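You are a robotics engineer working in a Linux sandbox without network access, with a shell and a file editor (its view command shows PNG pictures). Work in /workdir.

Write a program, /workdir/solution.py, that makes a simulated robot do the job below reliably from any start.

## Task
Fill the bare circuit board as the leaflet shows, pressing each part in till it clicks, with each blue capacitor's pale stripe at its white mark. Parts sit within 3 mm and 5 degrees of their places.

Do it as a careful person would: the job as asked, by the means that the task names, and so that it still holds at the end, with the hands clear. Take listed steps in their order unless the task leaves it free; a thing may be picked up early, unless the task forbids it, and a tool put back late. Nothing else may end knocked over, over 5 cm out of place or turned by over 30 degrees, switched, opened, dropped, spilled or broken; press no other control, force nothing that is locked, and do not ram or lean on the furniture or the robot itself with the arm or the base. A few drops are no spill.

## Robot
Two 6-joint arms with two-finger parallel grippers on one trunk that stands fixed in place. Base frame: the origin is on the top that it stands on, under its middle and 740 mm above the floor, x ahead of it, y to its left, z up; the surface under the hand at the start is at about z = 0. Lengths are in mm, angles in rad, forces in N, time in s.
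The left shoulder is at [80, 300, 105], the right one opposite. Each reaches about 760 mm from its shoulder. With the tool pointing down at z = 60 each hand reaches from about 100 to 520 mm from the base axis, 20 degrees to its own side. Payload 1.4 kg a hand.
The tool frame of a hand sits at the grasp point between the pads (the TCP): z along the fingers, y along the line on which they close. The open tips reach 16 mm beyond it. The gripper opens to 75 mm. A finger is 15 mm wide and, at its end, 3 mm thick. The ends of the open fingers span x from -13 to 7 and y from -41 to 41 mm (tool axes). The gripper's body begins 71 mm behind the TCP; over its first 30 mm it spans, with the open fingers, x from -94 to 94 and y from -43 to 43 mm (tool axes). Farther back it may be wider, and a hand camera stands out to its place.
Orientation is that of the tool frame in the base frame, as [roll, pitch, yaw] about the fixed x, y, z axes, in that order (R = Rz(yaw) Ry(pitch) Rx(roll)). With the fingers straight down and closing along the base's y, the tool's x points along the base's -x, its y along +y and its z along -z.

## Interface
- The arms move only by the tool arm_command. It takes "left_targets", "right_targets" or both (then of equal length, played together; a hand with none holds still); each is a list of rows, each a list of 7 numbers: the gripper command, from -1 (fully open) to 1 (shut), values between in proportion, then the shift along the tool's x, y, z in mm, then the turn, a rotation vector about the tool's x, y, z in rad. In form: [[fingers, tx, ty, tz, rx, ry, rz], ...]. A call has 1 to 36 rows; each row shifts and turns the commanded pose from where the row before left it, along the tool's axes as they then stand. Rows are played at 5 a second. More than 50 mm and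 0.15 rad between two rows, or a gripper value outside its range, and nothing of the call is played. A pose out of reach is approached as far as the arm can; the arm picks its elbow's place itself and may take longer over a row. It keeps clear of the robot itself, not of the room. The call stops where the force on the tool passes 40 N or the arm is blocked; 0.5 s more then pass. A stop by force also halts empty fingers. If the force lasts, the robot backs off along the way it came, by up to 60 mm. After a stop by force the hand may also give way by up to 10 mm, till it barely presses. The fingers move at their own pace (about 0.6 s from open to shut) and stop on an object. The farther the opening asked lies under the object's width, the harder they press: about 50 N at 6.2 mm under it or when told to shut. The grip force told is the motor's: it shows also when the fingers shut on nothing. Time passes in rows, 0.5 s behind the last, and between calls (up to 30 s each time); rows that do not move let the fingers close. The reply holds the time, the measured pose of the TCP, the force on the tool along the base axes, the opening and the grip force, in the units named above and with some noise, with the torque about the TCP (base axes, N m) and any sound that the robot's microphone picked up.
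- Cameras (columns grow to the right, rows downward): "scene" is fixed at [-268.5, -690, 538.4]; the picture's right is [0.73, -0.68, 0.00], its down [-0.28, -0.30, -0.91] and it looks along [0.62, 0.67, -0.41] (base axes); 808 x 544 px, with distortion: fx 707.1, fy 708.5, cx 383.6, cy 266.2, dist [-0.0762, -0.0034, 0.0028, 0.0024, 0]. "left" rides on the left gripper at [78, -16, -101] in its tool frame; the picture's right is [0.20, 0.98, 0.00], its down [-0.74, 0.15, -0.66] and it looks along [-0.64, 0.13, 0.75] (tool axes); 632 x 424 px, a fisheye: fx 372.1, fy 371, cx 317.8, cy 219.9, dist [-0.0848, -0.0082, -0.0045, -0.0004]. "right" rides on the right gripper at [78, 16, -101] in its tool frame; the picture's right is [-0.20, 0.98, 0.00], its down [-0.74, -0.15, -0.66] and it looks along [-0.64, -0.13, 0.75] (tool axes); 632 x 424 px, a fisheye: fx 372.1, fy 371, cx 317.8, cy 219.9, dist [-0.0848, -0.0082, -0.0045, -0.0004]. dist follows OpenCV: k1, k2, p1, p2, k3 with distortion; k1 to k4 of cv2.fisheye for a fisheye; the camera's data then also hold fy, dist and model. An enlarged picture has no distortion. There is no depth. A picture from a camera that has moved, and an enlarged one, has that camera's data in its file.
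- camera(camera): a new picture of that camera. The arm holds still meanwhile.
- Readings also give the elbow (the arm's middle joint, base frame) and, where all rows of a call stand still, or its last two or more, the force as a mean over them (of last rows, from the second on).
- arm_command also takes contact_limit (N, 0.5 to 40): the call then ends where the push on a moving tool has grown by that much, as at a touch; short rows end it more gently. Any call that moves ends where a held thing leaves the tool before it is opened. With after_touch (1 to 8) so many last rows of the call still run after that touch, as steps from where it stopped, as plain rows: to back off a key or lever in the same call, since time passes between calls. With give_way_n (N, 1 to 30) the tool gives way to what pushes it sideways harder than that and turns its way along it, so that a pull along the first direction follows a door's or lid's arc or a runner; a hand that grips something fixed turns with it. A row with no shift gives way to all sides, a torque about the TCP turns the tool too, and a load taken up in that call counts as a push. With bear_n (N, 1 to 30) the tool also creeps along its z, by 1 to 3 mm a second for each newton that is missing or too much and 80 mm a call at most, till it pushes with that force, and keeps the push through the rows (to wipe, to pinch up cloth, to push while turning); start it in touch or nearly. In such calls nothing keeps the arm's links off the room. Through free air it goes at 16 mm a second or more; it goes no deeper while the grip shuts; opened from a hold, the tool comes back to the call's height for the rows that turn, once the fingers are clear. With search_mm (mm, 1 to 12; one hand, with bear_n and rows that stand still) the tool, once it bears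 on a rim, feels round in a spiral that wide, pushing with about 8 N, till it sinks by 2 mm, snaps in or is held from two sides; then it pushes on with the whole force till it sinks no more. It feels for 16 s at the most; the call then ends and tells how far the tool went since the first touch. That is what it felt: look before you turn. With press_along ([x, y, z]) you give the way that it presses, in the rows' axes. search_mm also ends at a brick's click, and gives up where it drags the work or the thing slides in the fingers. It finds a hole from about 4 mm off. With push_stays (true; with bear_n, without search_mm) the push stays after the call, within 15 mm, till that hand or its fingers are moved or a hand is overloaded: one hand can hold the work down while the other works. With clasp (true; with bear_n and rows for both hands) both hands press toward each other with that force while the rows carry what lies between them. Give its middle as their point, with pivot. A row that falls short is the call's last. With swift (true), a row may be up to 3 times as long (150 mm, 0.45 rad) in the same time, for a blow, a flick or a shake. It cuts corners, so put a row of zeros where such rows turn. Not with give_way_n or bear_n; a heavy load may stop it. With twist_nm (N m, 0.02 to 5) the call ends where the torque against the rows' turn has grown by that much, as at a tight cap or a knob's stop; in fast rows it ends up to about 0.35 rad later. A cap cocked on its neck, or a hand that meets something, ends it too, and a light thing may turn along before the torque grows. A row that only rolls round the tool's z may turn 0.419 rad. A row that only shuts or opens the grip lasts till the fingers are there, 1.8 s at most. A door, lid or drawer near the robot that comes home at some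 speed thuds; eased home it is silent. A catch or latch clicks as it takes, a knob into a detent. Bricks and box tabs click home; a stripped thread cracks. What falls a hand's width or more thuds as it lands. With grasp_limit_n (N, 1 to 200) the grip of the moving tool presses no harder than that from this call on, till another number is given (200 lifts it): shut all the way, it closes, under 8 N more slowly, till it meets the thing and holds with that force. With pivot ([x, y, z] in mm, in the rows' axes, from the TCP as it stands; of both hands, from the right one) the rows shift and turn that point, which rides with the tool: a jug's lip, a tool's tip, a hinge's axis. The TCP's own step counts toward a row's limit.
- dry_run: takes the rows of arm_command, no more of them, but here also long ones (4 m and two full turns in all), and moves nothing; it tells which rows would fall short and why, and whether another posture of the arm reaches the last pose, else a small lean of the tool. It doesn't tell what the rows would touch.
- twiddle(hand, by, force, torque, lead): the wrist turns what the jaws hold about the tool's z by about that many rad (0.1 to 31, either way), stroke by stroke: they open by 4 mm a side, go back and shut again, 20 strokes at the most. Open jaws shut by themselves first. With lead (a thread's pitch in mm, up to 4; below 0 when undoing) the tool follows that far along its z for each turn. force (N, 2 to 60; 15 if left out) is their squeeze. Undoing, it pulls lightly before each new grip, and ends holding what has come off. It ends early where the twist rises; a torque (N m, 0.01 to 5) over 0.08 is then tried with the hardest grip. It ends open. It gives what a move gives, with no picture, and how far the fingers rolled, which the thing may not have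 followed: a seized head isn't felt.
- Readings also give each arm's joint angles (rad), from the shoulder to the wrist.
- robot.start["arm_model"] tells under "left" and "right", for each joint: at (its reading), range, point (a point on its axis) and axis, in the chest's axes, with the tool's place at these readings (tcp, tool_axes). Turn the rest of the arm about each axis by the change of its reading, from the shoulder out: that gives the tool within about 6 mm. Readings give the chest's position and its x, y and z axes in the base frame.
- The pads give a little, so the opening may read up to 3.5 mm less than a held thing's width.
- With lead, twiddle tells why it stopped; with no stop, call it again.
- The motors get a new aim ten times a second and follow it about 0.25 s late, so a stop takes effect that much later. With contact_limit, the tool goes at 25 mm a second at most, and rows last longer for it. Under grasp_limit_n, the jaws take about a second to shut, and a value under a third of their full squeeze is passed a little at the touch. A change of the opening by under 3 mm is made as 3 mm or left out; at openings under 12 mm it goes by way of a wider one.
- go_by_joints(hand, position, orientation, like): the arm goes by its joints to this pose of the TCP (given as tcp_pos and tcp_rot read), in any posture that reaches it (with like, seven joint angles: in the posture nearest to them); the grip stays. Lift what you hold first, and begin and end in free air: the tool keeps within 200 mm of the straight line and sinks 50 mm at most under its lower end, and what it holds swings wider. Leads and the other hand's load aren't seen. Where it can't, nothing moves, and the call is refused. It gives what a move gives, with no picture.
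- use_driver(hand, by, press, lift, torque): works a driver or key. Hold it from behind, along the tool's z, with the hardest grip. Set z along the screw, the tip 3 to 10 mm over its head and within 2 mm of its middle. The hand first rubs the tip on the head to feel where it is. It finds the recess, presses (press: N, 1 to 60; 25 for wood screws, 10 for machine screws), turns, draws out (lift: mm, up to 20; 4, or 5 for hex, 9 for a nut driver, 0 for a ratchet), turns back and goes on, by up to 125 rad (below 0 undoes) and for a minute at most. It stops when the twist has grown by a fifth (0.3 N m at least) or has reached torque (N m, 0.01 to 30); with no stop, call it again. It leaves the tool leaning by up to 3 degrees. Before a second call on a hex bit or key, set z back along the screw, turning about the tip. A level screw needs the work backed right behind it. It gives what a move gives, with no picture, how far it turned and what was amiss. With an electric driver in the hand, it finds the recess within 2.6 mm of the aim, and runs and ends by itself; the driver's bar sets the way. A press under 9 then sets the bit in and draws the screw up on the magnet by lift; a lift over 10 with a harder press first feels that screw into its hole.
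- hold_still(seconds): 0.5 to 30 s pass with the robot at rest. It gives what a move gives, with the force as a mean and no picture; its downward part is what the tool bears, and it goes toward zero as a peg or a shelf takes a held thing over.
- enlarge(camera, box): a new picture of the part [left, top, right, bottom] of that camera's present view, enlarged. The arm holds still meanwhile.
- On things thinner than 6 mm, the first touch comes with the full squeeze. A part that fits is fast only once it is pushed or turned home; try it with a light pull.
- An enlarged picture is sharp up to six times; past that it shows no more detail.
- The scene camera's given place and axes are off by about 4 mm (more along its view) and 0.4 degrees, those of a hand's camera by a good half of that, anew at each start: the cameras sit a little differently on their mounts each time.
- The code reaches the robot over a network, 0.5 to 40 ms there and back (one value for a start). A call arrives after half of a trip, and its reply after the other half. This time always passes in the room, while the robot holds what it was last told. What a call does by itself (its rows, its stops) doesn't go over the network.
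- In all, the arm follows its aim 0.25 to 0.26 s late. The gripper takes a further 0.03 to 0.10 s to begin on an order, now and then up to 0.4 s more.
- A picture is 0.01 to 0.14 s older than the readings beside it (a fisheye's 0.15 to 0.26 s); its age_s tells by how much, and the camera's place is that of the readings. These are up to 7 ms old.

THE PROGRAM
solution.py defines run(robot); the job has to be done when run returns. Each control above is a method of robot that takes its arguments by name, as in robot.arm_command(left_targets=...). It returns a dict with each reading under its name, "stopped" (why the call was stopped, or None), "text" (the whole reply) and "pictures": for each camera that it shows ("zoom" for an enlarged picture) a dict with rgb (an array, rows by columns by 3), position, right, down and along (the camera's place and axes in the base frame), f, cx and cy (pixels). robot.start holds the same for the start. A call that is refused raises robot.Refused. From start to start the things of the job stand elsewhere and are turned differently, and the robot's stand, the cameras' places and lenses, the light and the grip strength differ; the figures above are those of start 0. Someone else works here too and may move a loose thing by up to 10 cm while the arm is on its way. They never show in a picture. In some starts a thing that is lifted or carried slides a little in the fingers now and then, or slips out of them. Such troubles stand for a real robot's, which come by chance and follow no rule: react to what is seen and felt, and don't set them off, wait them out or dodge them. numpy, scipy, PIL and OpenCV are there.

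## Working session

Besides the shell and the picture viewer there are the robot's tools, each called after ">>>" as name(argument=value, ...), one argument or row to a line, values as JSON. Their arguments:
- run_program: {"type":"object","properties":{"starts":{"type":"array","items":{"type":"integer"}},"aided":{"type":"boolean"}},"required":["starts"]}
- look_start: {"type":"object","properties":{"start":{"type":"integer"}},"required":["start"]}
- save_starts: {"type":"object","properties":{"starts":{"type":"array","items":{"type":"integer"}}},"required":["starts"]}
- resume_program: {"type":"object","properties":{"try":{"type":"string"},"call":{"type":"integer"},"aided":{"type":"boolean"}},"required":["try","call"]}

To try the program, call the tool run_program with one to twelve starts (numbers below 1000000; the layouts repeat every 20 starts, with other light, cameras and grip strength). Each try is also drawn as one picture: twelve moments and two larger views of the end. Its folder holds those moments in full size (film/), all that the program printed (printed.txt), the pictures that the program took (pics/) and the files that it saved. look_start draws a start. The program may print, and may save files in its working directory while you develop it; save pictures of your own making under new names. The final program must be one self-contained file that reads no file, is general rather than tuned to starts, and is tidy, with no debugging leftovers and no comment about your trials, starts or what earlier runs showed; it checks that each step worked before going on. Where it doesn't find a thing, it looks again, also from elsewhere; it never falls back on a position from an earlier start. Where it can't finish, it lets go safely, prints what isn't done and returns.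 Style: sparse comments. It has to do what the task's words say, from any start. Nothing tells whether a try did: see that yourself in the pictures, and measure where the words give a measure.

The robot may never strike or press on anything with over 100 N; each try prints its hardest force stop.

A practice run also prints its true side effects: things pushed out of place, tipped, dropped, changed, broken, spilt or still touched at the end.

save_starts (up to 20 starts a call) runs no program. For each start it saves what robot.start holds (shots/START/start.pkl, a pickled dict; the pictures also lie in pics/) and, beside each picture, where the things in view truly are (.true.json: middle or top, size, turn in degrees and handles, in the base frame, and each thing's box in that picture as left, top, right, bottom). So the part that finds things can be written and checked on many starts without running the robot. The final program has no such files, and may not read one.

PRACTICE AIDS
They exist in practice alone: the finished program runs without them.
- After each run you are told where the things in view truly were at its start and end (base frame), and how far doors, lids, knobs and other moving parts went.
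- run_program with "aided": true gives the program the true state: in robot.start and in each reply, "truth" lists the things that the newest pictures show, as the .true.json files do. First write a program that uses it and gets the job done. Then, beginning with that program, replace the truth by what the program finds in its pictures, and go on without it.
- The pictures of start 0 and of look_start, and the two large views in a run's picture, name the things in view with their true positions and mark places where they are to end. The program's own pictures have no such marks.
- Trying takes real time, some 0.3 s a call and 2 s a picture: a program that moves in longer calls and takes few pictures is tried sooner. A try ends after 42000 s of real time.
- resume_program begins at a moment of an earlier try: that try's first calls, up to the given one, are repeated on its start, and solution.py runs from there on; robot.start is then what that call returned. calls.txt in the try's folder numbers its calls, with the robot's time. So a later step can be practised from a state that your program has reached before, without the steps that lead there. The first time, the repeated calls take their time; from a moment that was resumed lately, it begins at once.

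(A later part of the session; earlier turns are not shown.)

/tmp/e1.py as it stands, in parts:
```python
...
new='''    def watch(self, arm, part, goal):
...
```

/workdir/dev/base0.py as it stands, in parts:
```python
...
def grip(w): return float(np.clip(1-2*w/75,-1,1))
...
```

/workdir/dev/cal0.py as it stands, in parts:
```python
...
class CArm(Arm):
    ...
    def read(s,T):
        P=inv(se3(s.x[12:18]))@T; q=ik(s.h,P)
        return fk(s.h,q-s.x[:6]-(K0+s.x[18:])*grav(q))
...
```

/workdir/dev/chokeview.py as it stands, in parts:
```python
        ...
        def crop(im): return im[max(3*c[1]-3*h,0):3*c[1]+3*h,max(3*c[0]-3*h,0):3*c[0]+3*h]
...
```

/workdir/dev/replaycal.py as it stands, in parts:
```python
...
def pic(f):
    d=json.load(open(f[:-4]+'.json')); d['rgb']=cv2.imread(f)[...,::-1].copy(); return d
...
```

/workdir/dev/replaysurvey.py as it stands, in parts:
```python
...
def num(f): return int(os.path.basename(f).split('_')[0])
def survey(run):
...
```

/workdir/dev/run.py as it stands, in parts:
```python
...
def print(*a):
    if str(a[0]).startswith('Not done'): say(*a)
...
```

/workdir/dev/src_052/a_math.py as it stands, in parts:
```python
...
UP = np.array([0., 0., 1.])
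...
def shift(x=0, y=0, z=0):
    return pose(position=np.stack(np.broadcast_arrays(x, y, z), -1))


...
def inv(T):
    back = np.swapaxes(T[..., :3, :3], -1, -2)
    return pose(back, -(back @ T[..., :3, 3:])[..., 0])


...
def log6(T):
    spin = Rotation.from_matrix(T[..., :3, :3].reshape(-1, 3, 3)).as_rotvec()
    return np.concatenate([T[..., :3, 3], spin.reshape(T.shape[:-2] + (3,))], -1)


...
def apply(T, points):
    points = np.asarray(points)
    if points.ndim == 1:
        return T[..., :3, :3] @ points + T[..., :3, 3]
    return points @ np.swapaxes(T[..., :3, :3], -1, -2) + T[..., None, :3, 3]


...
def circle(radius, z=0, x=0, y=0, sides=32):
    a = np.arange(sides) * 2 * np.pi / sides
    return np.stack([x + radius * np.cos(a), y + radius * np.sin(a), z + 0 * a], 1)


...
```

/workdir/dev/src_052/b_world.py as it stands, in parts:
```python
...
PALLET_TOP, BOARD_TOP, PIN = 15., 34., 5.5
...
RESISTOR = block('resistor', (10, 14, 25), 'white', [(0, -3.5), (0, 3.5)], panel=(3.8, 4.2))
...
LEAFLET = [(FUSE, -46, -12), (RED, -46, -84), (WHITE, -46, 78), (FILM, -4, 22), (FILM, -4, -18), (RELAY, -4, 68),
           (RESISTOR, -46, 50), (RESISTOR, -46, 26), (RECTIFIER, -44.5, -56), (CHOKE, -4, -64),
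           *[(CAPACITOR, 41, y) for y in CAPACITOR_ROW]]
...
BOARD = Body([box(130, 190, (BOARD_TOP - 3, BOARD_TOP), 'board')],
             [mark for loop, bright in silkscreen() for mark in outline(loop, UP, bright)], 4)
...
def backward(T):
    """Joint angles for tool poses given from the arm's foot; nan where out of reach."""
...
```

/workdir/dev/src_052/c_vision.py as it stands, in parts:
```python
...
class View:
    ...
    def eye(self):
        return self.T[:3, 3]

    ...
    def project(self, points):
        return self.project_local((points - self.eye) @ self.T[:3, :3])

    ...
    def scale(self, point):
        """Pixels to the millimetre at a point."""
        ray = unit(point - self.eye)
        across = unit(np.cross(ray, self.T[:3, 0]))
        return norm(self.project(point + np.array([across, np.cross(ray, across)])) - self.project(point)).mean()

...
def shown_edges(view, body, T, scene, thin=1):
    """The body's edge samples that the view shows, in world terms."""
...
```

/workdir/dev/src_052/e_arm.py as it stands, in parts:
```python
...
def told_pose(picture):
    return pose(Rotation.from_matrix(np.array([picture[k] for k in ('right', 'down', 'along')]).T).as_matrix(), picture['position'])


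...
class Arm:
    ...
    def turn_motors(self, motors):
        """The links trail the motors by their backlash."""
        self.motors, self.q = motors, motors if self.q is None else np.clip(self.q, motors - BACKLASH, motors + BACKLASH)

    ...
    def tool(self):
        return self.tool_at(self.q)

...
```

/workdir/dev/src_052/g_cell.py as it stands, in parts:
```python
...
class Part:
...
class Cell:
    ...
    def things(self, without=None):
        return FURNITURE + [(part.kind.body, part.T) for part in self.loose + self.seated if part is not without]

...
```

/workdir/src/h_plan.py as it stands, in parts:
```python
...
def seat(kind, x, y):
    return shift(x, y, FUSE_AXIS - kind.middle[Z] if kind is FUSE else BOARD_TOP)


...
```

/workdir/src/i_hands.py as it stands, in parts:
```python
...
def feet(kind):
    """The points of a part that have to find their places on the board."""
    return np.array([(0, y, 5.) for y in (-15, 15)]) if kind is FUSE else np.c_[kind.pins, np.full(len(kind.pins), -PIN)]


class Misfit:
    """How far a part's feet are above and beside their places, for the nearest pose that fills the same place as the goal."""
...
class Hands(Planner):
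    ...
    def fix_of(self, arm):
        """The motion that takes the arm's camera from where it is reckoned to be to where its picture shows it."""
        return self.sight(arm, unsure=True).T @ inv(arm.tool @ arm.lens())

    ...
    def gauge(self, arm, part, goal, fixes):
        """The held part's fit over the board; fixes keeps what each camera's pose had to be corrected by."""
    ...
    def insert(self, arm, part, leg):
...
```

View /workdir/dev/s1.png

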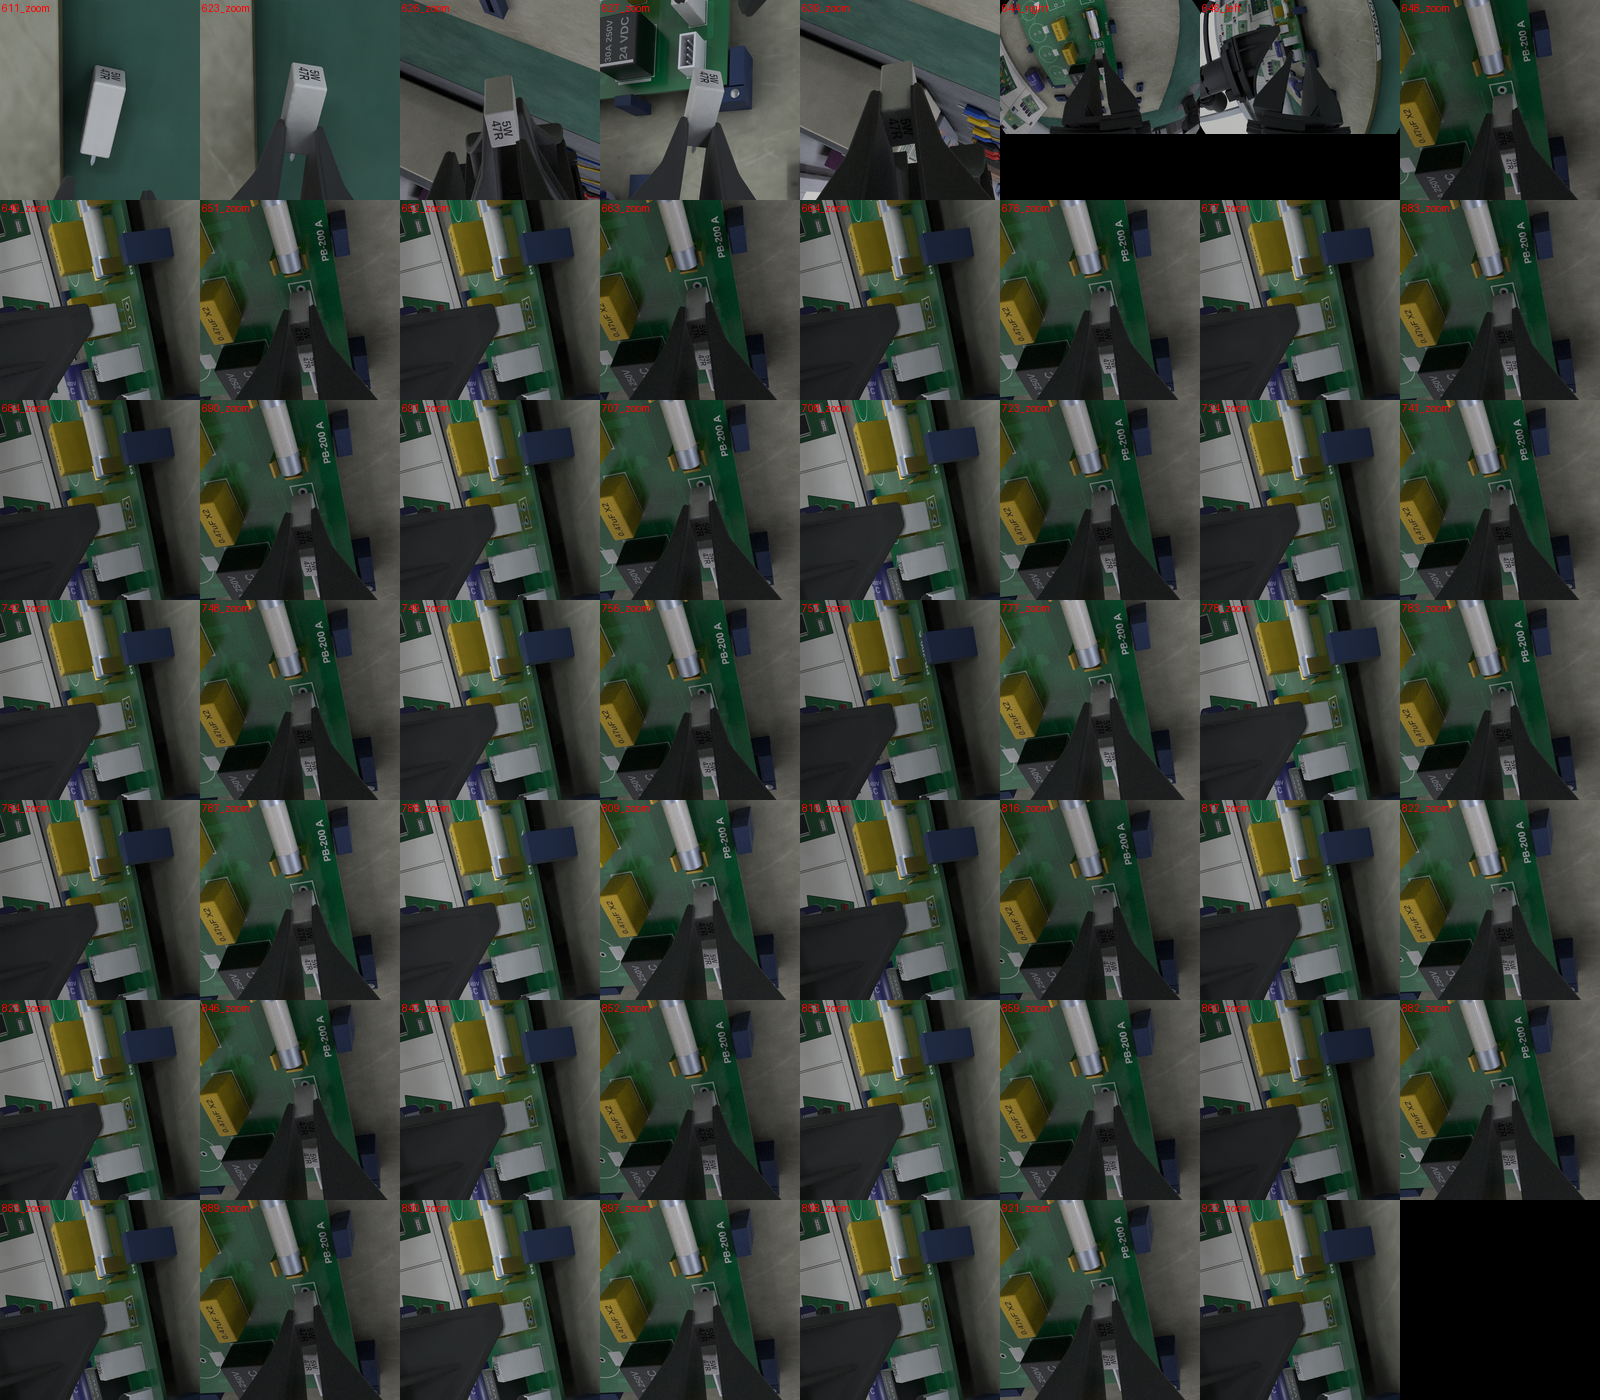

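```bash
cd /workdir && ls runs/055_start514/pics | grep png | sort -n | awk -F_ '$1>920 && $1<945' | tr '\n' ' '; python - <<'E'
from PIL import Image, ImageDraw
import glob
ns='651 652 677 742 809 810 921 922'.split()
out=Image.new('RGB',(1600,800+358))
for i,n in enumerate(ns):
    c=Image.open(f'runs/055_start514/pics/{n}_zoom.png').convert('RGB'); w,h=c.size
    c=c.crop((int(w*.33),int(h*.35),int(w*.73),int(h*.75))).resize((400,400),Image.LANCZOS).point(lambda v:min(255,v*1.7))
    ImageDraw.Draw(c).text((4,4),n,fill=(255,0,0)); out.paste(c,(i%4*400,i//4*400))
fs=[f for n in range(923,940) for f in glob.glob(f'runs/055_start514/pics/{n}_*.png')][:3]
for i,f in enumerate(fs):
    c=Image.open(f).convert('RGB').point(lambda v:min(255,v*1.5)); c.thumbnail((533,358)); ImageDraw.Draw(c).text((60,4),f[-14:],fill=(255,0,0)); out.paste(c,(i*533,800))
out.save('dev/s2.png')
E
cat > dev/replaygauge.py <<'E'
import sys; sys.path.insert(0,'/workdir/dev')
from replaysurvey import *
run='055_start514'
job,views,r,allf=survey(run); job.surveyed=True
left,right=job.arms
queue=[f for f in allf if 644<=num(f)<=922]
def nxt(camera,box=None):
    r.f=queue.pop(0); p=pic(r.f); return {'pictures':{camera:p,'zoom':p}}
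r.camera=r.enlarge=nxt
for pl in LEAFLET[:7]:
    p=Part(pl[0],seat(*pl)); p.place=pl; job.seated.append(p)
def setq(arm,f): arm.turn_motors(backward(inv(arm.foot) @ told_pose(pic(f)) @ inv(arm.mount)))
right.width=9; left.width=18
setq(right,queue[0]); setq(left,queue[1])
fixes={right:job.fix_of(right)}; fixes[left]=job.fix_of(left)
goal=seat(*LEAFLET[7]); part=Part(RESISTOR,goal); setq(right,queue[0])
part.grip=inv(fixes[right]@right.tool)@shift(z=PIN+2)@goal; right.load=part
while queue:
    setq(right,queue[0]); n=num(queue[0])
    fit=job.gauge(right,part,goal,fixes)
    if not fit: print(n,None); continue
    part.grip=inv(right.tool)@inv(fixes[right])@fit.each[0]
    m=Misfit(RESISTOR,fit.T,goal); off=apply(fit.T,feet(RESISTOR))-apply(goal,feet(RESISTOR))
    print(n,*off,'rot',log6(fit.T@inv(goal))[3:]*57.3,'tool',log6(fixes[right]@right.tool@inv(T0))[3:]*57.3 if 'T0' in dir() else '', 'e%.2f'%fit.edges,[k for k in('in_line','entered','near','at_rim') if getattr(m,k)],flush=True)
    if 'T0' not in dir(): T0=fixes[right]@right.tool; print(T0.round(2).tolist(), 'part in tool',part.grip[:3,3])
E
python dev/replaygauge.py
```

```text
921_zoom.png 922_zoom.png 943_zoom.png 944_zoom.png Traceback (most recent call last):
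  File "/workdir/dev/replaygauge.py", line 4, in <module>
    job,views,r,allf=survey(run); job.surveyed=True
                     ~~~~~~^^^^^
  File "/workdir/dev/replaysurvey.py", line 7, in survey
    r=R(pickle.load(open(f'shots/{st}/start.pkl','rb')))
                    ~~~~^^^^^^^^^^^^^^^^^^^^^^^^^^^^^^
FileNotFoundError: [Errno 2] No such file or directory: 'shots/514/start.pkl'
```

>>> save_starts(
  starts=[514],
)

```text
shots/514: start.pkl, pics/000_scene.true.json, pics/000_right.true.json, pics/000_left.true.json
```

View /workdir/dev/s2.png

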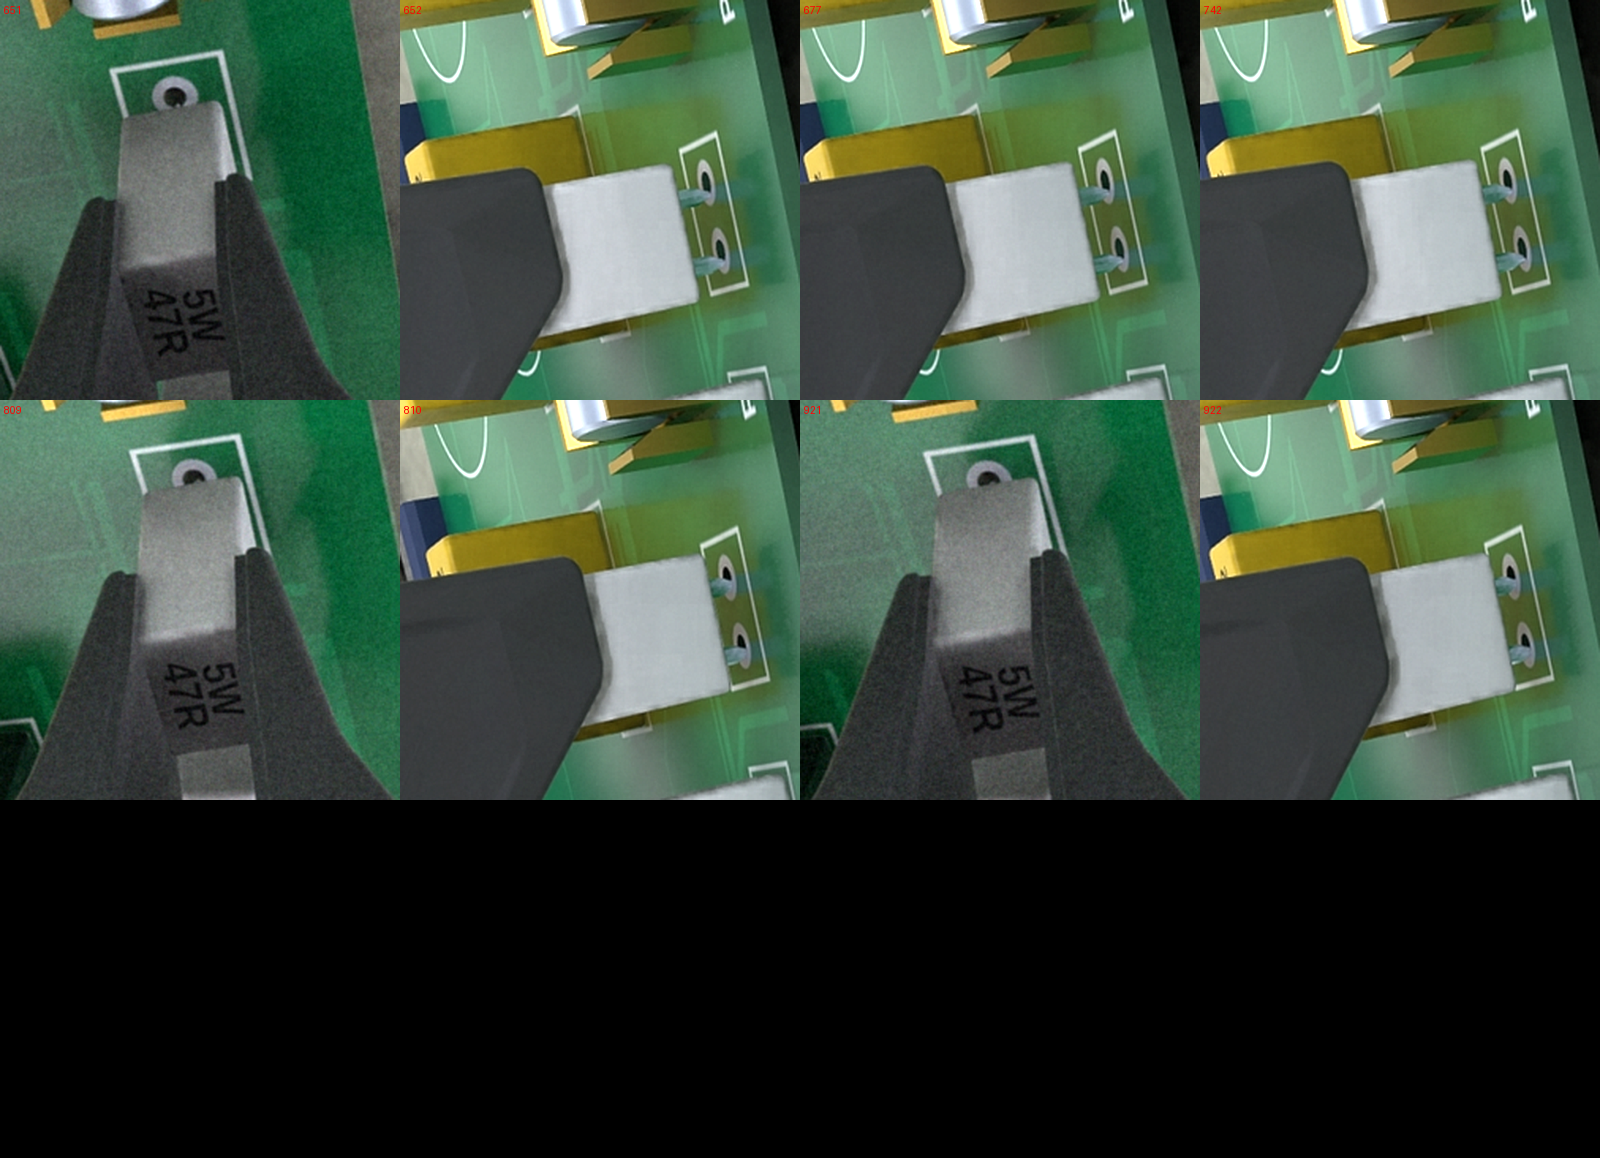

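```bash
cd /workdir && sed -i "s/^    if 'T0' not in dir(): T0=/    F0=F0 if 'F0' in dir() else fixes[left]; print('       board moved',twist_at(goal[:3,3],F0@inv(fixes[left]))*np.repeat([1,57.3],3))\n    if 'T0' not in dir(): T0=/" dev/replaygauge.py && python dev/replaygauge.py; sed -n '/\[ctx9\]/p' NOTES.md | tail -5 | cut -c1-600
```

```text
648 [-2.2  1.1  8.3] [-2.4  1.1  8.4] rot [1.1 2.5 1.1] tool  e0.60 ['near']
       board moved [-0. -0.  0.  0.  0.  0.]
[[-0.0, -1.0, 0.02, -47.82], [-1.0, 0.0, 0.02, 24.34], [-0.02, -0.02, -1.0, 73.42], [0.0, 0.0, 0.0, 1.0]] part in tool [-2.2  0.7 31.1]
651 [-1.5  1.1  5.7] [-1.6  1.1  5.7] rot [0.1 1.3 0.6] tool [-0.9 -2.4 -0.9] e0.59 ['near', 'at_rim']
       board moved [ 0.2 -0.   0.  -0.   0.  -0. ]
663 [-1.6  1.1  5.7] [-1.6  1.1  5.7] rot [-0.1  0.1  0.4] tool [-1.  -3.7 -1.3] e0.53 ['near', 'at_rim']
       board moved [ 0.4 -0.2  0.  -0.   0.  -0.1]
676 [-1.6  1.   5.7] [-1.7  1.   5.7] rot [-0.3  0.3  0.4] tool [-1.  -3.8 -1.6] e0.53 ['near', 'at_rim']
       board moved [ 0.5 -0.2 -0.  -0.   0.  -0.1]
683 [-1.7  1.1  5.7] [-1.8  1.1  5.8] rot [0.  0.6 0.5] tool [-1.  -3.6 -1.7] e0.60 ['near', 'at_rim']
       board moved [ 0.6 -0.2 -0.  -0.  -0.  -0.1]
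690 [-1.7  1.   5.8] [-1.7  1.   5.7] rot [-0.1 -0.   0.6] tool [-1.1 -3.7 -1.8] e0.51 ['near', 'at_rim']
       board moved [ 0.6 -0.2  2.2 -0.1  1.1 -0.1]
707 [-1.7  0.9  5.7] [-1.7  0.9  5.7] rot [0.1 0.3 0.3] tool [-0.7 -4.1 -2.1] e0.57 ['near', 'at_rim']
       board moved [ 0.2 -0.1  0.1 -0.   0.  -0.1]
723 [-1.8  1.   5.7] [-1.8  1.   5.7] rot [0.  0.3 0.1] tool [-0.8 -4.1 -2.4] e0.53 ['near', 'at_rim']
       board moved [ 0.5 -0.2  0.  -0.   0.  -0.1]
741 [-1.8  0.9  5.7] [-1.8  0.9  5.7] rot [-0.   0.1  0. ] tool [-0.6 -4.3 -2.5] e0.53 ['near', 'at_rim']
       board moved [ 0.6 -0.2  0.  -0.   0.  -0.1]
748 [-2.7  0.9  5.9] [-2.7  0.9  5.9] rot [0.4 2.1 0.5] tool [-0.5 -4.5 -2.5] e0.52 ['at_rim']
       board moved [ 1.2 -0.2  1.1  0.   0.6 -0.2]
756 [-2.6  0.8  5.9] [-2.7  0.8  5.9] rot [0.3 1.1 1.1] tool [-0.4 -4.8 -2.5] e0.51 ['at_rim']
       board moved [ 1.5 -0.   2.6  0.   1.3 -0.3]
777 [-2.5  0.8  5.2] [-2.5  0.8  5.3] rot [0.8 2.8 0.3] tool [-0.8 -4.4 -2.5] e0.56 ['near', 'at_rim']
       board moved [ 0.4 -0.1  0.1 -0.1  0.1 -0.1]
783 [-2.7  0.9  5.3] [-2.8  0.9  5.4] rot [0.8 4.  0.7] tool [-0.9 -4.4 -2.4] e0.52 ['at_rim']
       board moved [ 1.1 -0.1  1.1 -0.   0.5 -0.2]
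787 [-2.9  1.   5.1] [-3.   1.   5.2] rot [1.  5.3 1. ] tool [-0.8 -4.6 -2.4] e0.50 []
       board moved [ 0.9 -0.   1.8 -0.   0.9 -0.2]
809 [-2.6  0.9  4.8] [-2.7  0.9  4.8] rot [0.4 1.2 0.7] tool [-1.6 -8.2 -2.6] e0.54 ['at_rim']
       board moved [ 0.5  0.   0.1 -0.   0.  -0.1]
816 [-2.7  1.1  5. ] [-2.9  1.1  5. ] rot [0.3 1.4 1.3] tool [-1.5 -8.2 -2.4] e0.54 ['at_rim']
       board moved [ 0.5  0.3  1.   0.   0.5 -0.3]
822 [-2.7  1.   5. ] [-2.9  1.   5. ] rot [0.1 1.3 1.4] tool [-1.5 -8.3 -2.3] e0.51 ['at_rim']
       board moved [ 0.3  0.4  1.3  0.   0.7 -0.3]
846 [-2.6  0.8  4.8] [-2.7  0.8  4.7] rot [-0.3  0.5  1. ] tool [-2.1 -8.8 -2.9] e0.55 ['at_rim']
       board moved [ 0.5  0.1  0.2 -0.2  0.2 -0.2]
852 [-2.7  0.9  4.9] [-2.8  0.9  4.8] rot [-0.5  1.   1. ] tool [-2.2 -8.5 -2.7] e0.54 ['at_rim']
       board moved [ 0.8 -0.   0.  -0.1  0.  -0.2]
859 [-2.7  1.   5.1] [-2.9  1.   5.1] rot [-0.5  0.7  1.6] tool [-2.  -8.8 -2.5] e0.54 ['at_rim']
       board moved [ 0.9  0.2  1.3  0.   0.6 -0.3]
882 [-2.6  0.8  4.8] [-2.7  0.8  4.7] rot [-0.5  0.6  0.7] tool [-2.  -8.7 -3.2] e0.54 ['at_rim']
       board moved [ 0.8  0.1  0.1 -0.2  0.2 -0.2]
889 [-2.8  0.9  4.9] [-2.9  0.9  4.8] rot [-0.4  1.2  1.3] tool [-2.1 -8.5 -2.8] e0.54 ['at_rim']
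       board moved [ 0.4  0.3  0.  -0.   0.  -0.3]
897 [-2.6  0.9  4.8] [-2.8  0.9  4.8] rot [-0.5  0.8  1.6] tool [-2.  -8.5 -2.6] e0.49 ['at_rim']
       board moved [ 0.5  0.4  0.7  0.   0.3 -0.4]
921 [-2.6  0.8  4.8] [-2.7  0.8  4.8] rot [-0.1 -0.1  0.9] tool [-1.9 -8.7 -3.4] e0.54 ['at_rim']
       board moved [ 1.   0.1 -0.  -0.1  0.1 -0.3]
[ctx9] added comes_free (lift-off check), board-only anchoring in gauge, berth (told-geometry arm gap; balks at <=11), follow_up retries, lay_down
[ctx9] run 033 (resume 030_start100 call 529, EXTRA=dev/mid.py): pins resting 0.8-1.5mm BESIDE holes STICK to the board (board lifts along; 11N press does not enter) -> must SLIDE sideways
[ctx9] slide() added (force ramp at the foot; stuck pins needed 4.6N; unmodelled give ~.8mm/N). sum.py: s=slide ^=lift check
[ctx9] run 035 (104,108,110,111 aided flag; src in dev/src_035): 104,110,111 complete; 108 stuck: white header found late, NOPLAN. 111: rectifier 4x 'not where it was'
```

```bash
cd /workdir && python - <<'E'
s=open('dev/replaygauge.py').read()
s=s.replace("while queue:","""REC=[]; tr=Hands.track
def track(self,part,T,views,spread,held=False):
    f=tr(self,part,T,views,spread,held); REC.append((n,T,views,spread,f)); return f
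Hands.track=track
while queue:""")+'''
tiles=[]
for n,T,views,spread,f in [x for x in REC if x[0] in (651,741,809)]:
    for v,own in zip(views,f.each):
        c=v.project(goal[:3,3]+6*UP); h=int(19*v.scale(goal[:3,3])); k=520/(2*h)
        im=cv2.warpAffine(np.uint8(np.minimum(v.rgb*1.7,255)),np.array([[k,0,260-k*c[0]],[0,k,260-k*c[1]]]),(520,520),flags=cv2.INTER_CUBIC)
        for body,TT,col in ((RESISTOR.body,own,(255,0,0)),(BOARD,np.eye(4),(255,0,255))):
            for p in v.project(shown_edges(v,body,TT,job.things()+[(RESISTOR.body,own)])[0]): cv2.circle(im,tuple(np.int32((p-c)*k+260.5)),1,col,-1)
        tiles.append(im)
cv2.imwrite('dev/s1.png',np.vstack([np.hstack(tiles[0::2]),np.hstack(tiles[1::2])])[...,::-1])
pickle.dump((REC,job.things(),goal),open('dev/g514.pkl','wb'))
'''
open('dev/replaygauge.py','w').write(s)
E
python dev/replaygauge.py | grep -v "board moved" | head -4
```

```text
648 [-2.2  1.1  8.3] [-2.4  1.1  8.4] rot [1.1 2.5 1.1] tool  e0.60 ['near']
[[-0.0, -1.0, 0.02, -47.82], [-1.0, 0.0, 0.02, 24.34], [-0.02, -0.02, -1.0, 73.42], [0.0, 0.0, 0.0, 1.0]] part in tool [-2.2  0.7 31.1]
651 [-1.5  1.1  5.7] [-1.6  1.1  5.7] rot [0.1 1.3 0.6] tool [-0.9 -2.4 -0.9] e0.59 ['near', 'at_rim']
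663 [-1.6  1.1  5.7] [-1.6  1.1  5.7] rot [-0.1  0.1  0.4] tool [-1.  -3.7 -1.3] e0.53 ['near', 'at_rim']Traceback (most recent call last):
  File "/workdir/dev/replaygauge.py", line 41, in <module>
    pickle.dump((REC,job.things(),goal),open('dev/g514.pkl','wb'))
    ~~~~~~~~~~~^^^^^^^^^^^^^^^^^^^^^^^^^^^^^^^^^^^^^^^^^^^^^^^^^^^
AttributeError: Can't get local object 'block.<locals>.repaint'
```

```bash
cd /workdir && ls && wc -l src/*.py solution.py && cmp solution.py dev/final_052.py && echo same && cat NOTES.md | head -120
```

```text
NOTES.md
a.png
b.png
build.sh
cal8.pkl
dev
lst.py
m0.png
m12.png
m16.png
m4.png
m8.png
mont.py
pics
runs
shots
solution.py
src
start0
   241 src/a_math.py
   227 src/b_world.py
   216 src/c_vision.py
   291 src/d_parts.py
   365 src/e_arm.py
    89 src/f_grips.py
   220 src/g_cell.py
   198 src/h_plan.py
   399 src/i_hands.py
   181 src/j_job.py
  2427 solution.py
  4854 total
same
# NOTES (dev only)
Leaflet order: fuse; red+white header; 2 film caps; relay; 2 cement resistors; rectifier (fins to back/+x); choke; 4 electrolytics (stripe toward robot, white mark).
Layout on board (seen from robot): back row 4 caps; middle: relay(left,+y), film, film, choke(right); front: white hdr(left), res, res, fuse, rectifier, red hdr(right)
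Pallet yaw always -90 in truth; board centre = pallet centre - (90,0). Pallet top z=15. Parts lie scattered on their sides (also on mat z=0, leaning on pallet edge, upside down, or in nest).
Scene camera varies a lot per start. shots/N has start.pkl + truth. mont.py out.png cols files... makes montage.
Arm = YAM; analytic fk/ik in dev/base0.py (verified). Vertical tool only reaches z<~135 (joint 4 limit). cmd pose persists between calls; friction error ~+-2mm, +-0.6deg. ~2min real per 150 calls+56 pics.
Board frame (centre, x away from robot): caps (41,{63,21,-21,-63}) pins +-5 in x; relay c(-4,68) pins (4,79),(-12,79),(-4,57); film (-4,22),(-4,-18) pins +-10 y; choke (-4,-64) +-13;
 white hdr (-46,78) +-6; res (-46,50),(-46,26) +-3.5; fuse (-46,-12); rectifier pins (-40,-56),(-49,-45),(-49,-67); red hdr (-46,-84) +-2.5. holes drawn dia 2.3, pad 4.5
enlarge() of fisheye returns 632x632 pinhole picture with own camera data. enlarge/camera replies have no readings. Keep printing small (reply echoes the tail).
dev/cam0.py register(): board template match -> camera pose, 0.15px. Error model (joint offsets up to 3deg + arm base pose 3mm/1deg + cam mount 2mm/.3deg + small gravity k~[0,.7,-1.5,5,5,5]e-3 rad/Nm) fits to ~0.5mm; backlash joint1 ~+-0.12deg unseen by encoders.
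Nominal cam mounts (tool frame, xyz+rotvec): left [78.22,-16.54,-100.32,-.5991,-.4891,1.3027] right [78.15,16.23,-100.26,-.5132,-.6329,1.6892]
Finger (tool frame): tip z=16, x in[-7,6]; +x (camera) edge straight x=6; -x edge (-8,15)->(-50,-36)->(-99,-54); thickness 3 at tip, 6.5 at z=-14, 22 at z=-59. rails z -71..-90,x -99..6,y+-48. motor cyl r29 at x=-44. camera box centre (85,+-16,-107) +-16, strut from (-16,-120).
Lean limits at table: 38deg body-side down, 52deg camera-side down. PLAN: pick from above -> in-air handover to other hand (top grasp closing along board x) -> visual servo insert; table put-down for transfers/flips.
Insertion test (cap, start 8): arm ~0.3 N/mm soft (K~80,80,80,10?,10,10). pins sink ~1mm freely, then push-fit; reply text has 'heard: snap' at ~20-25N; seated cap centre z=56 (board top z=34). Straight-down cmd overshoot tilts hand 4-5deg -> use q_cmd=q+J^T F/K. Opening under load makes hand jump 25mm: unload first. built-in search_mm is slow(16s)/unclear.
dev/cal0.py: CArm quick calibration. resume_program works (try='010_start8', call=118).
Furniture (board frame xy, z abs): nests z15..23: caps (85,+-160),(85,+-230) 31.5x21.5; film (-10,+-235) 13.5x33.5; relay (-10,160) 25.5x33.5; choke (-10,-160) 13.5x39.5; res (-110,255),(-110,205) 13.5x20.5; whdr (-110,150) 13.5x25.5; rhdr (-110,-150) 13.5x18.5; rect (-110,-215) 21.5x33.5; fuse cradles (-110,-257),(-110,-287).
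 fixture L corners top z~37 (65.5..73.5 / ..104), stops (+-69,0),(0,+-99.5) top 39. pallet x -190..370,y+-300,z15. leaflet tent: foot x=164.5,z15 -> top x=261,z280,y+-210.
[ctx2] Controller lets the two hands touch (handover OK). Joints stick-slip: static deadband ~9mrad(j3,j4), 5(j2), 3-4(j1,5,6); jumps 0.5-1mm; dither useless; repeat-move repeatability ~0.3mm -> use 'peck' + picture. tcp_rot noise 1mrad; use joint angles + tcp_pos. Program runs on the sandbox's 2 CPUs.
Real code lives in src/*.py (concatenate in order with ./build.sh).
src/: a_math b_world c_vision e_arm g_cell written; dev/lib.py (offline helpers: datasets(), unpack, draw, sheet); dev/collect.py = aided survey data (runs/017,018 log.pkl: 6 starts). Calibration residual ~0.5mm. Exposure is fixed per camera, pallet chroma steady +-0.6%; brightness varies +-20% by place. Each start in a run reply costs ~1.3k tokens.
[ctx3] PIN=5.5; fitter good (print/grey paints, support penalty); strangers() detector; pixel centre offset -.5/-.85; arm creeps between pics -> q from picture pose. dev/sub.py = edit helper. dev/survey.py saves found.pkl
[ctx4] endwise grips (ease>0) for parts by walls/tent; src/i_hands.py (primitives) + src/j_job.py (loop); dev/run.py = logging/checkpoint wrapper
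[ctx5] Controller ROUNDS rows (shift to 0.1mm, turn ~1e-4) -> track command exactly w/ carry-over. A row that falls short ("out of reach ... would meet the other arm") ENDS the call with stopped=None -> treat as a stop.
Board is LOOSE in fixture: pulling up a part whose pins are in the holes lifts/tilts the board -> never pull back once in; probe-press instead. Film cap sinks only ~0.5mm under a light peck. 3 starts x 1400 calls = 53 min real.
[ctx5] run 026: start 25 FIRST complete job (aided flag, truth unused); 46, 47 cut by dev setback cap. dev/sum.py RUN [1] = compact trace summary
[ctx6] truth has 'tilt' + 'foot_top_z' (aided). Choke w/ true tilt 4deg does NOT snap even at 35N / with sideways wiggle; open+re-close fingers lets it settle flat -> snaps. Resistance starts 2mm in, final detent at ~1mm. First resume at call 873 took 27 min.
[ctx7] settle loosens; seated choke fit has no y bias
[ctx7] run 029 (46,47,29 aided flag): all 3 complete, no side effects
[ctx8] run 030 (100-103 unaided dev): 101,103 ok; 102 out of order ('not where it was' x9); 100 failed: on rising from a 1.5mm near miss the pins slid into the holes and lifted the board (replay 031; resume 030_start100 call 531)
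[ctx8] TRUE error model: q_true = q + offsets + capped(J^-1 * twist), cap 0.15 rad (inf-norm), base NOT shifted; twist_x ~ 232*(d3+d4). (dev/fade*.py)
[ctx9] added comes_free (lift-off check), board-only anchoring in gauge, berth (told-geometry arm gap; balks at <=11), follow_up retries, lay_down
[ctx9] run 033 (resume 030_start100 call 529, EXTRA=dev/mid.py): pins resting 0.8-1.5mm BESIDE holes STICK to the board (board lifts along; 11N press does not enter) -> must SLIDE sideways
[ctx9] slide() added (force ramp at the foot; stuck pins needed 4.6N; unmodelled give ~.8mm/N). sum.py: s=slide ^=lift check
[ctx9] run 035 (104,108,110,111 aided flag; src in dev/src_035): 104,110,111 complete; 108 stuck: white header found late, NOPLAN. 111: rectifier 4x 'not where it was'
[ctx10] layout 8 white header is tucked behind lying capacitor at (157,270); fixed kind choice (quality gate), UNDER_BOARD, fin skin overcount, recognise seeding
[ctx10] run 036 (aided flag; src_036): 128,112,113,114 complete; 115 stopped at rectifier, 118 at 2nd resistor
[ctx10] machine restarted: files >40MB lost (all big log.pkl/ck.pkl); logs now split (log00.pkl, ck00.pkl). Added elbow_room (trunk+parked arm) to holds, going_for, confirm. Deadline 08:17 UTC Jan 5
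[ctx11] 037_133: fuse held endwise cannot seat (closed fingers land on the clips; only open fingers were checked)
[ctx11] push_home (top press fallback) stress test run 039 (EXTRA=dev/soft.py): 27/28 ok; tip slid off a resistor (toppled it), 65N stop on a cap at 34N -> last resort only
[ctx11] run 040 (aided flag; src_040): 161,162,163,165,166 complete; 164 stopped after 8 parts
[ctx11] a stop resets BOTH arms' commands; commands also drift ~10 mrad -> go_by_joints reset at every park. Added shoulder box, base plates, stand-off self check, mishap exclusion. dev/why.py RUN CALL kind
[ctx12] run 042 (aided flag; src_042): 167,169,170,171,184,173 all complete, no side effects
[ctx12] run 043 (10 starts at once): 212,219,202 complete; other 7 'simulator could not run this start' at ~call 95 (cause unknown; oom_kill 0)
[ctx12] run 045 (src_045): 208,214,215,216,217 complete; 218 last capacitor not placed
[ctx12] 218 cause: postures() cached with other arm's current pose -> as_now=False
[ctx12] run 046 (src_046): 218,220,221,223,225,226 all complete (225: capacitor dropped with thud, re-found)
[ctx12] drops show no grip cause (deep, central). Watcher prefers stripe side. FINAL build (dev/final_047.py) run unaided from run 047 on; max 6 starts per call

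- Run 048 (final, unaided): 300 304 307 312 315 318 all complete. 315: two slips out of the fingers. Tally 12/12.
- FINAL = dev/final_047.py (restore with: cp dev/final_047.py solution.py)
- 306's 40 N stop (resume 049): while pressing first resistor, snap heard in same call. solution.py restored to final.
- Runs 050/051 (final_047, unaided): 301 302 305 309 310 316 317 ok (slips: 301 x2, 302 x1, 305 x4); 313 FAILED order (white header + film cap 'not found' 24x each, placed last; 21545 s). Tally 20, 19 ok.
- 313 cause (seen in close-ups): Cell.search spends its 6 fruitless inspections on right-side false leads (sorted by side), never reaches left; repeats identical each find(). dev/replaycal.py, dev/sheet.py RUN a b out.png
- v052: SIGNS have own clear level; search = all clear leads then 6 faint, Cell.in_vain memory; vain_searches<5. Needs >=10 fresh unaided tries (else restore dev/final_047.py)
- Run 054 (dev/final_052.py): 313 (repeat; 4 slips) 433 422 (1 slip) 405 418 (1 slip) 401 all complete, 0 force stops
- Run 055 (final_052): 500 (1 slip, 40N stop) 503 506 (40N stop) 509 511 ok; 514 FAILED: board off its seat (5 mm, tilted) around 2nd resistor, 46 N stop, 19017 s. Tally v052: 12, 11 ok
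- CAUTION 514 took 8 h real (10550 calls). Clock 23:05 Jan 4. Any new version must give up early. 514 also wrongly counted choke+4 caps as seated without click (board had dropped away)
```

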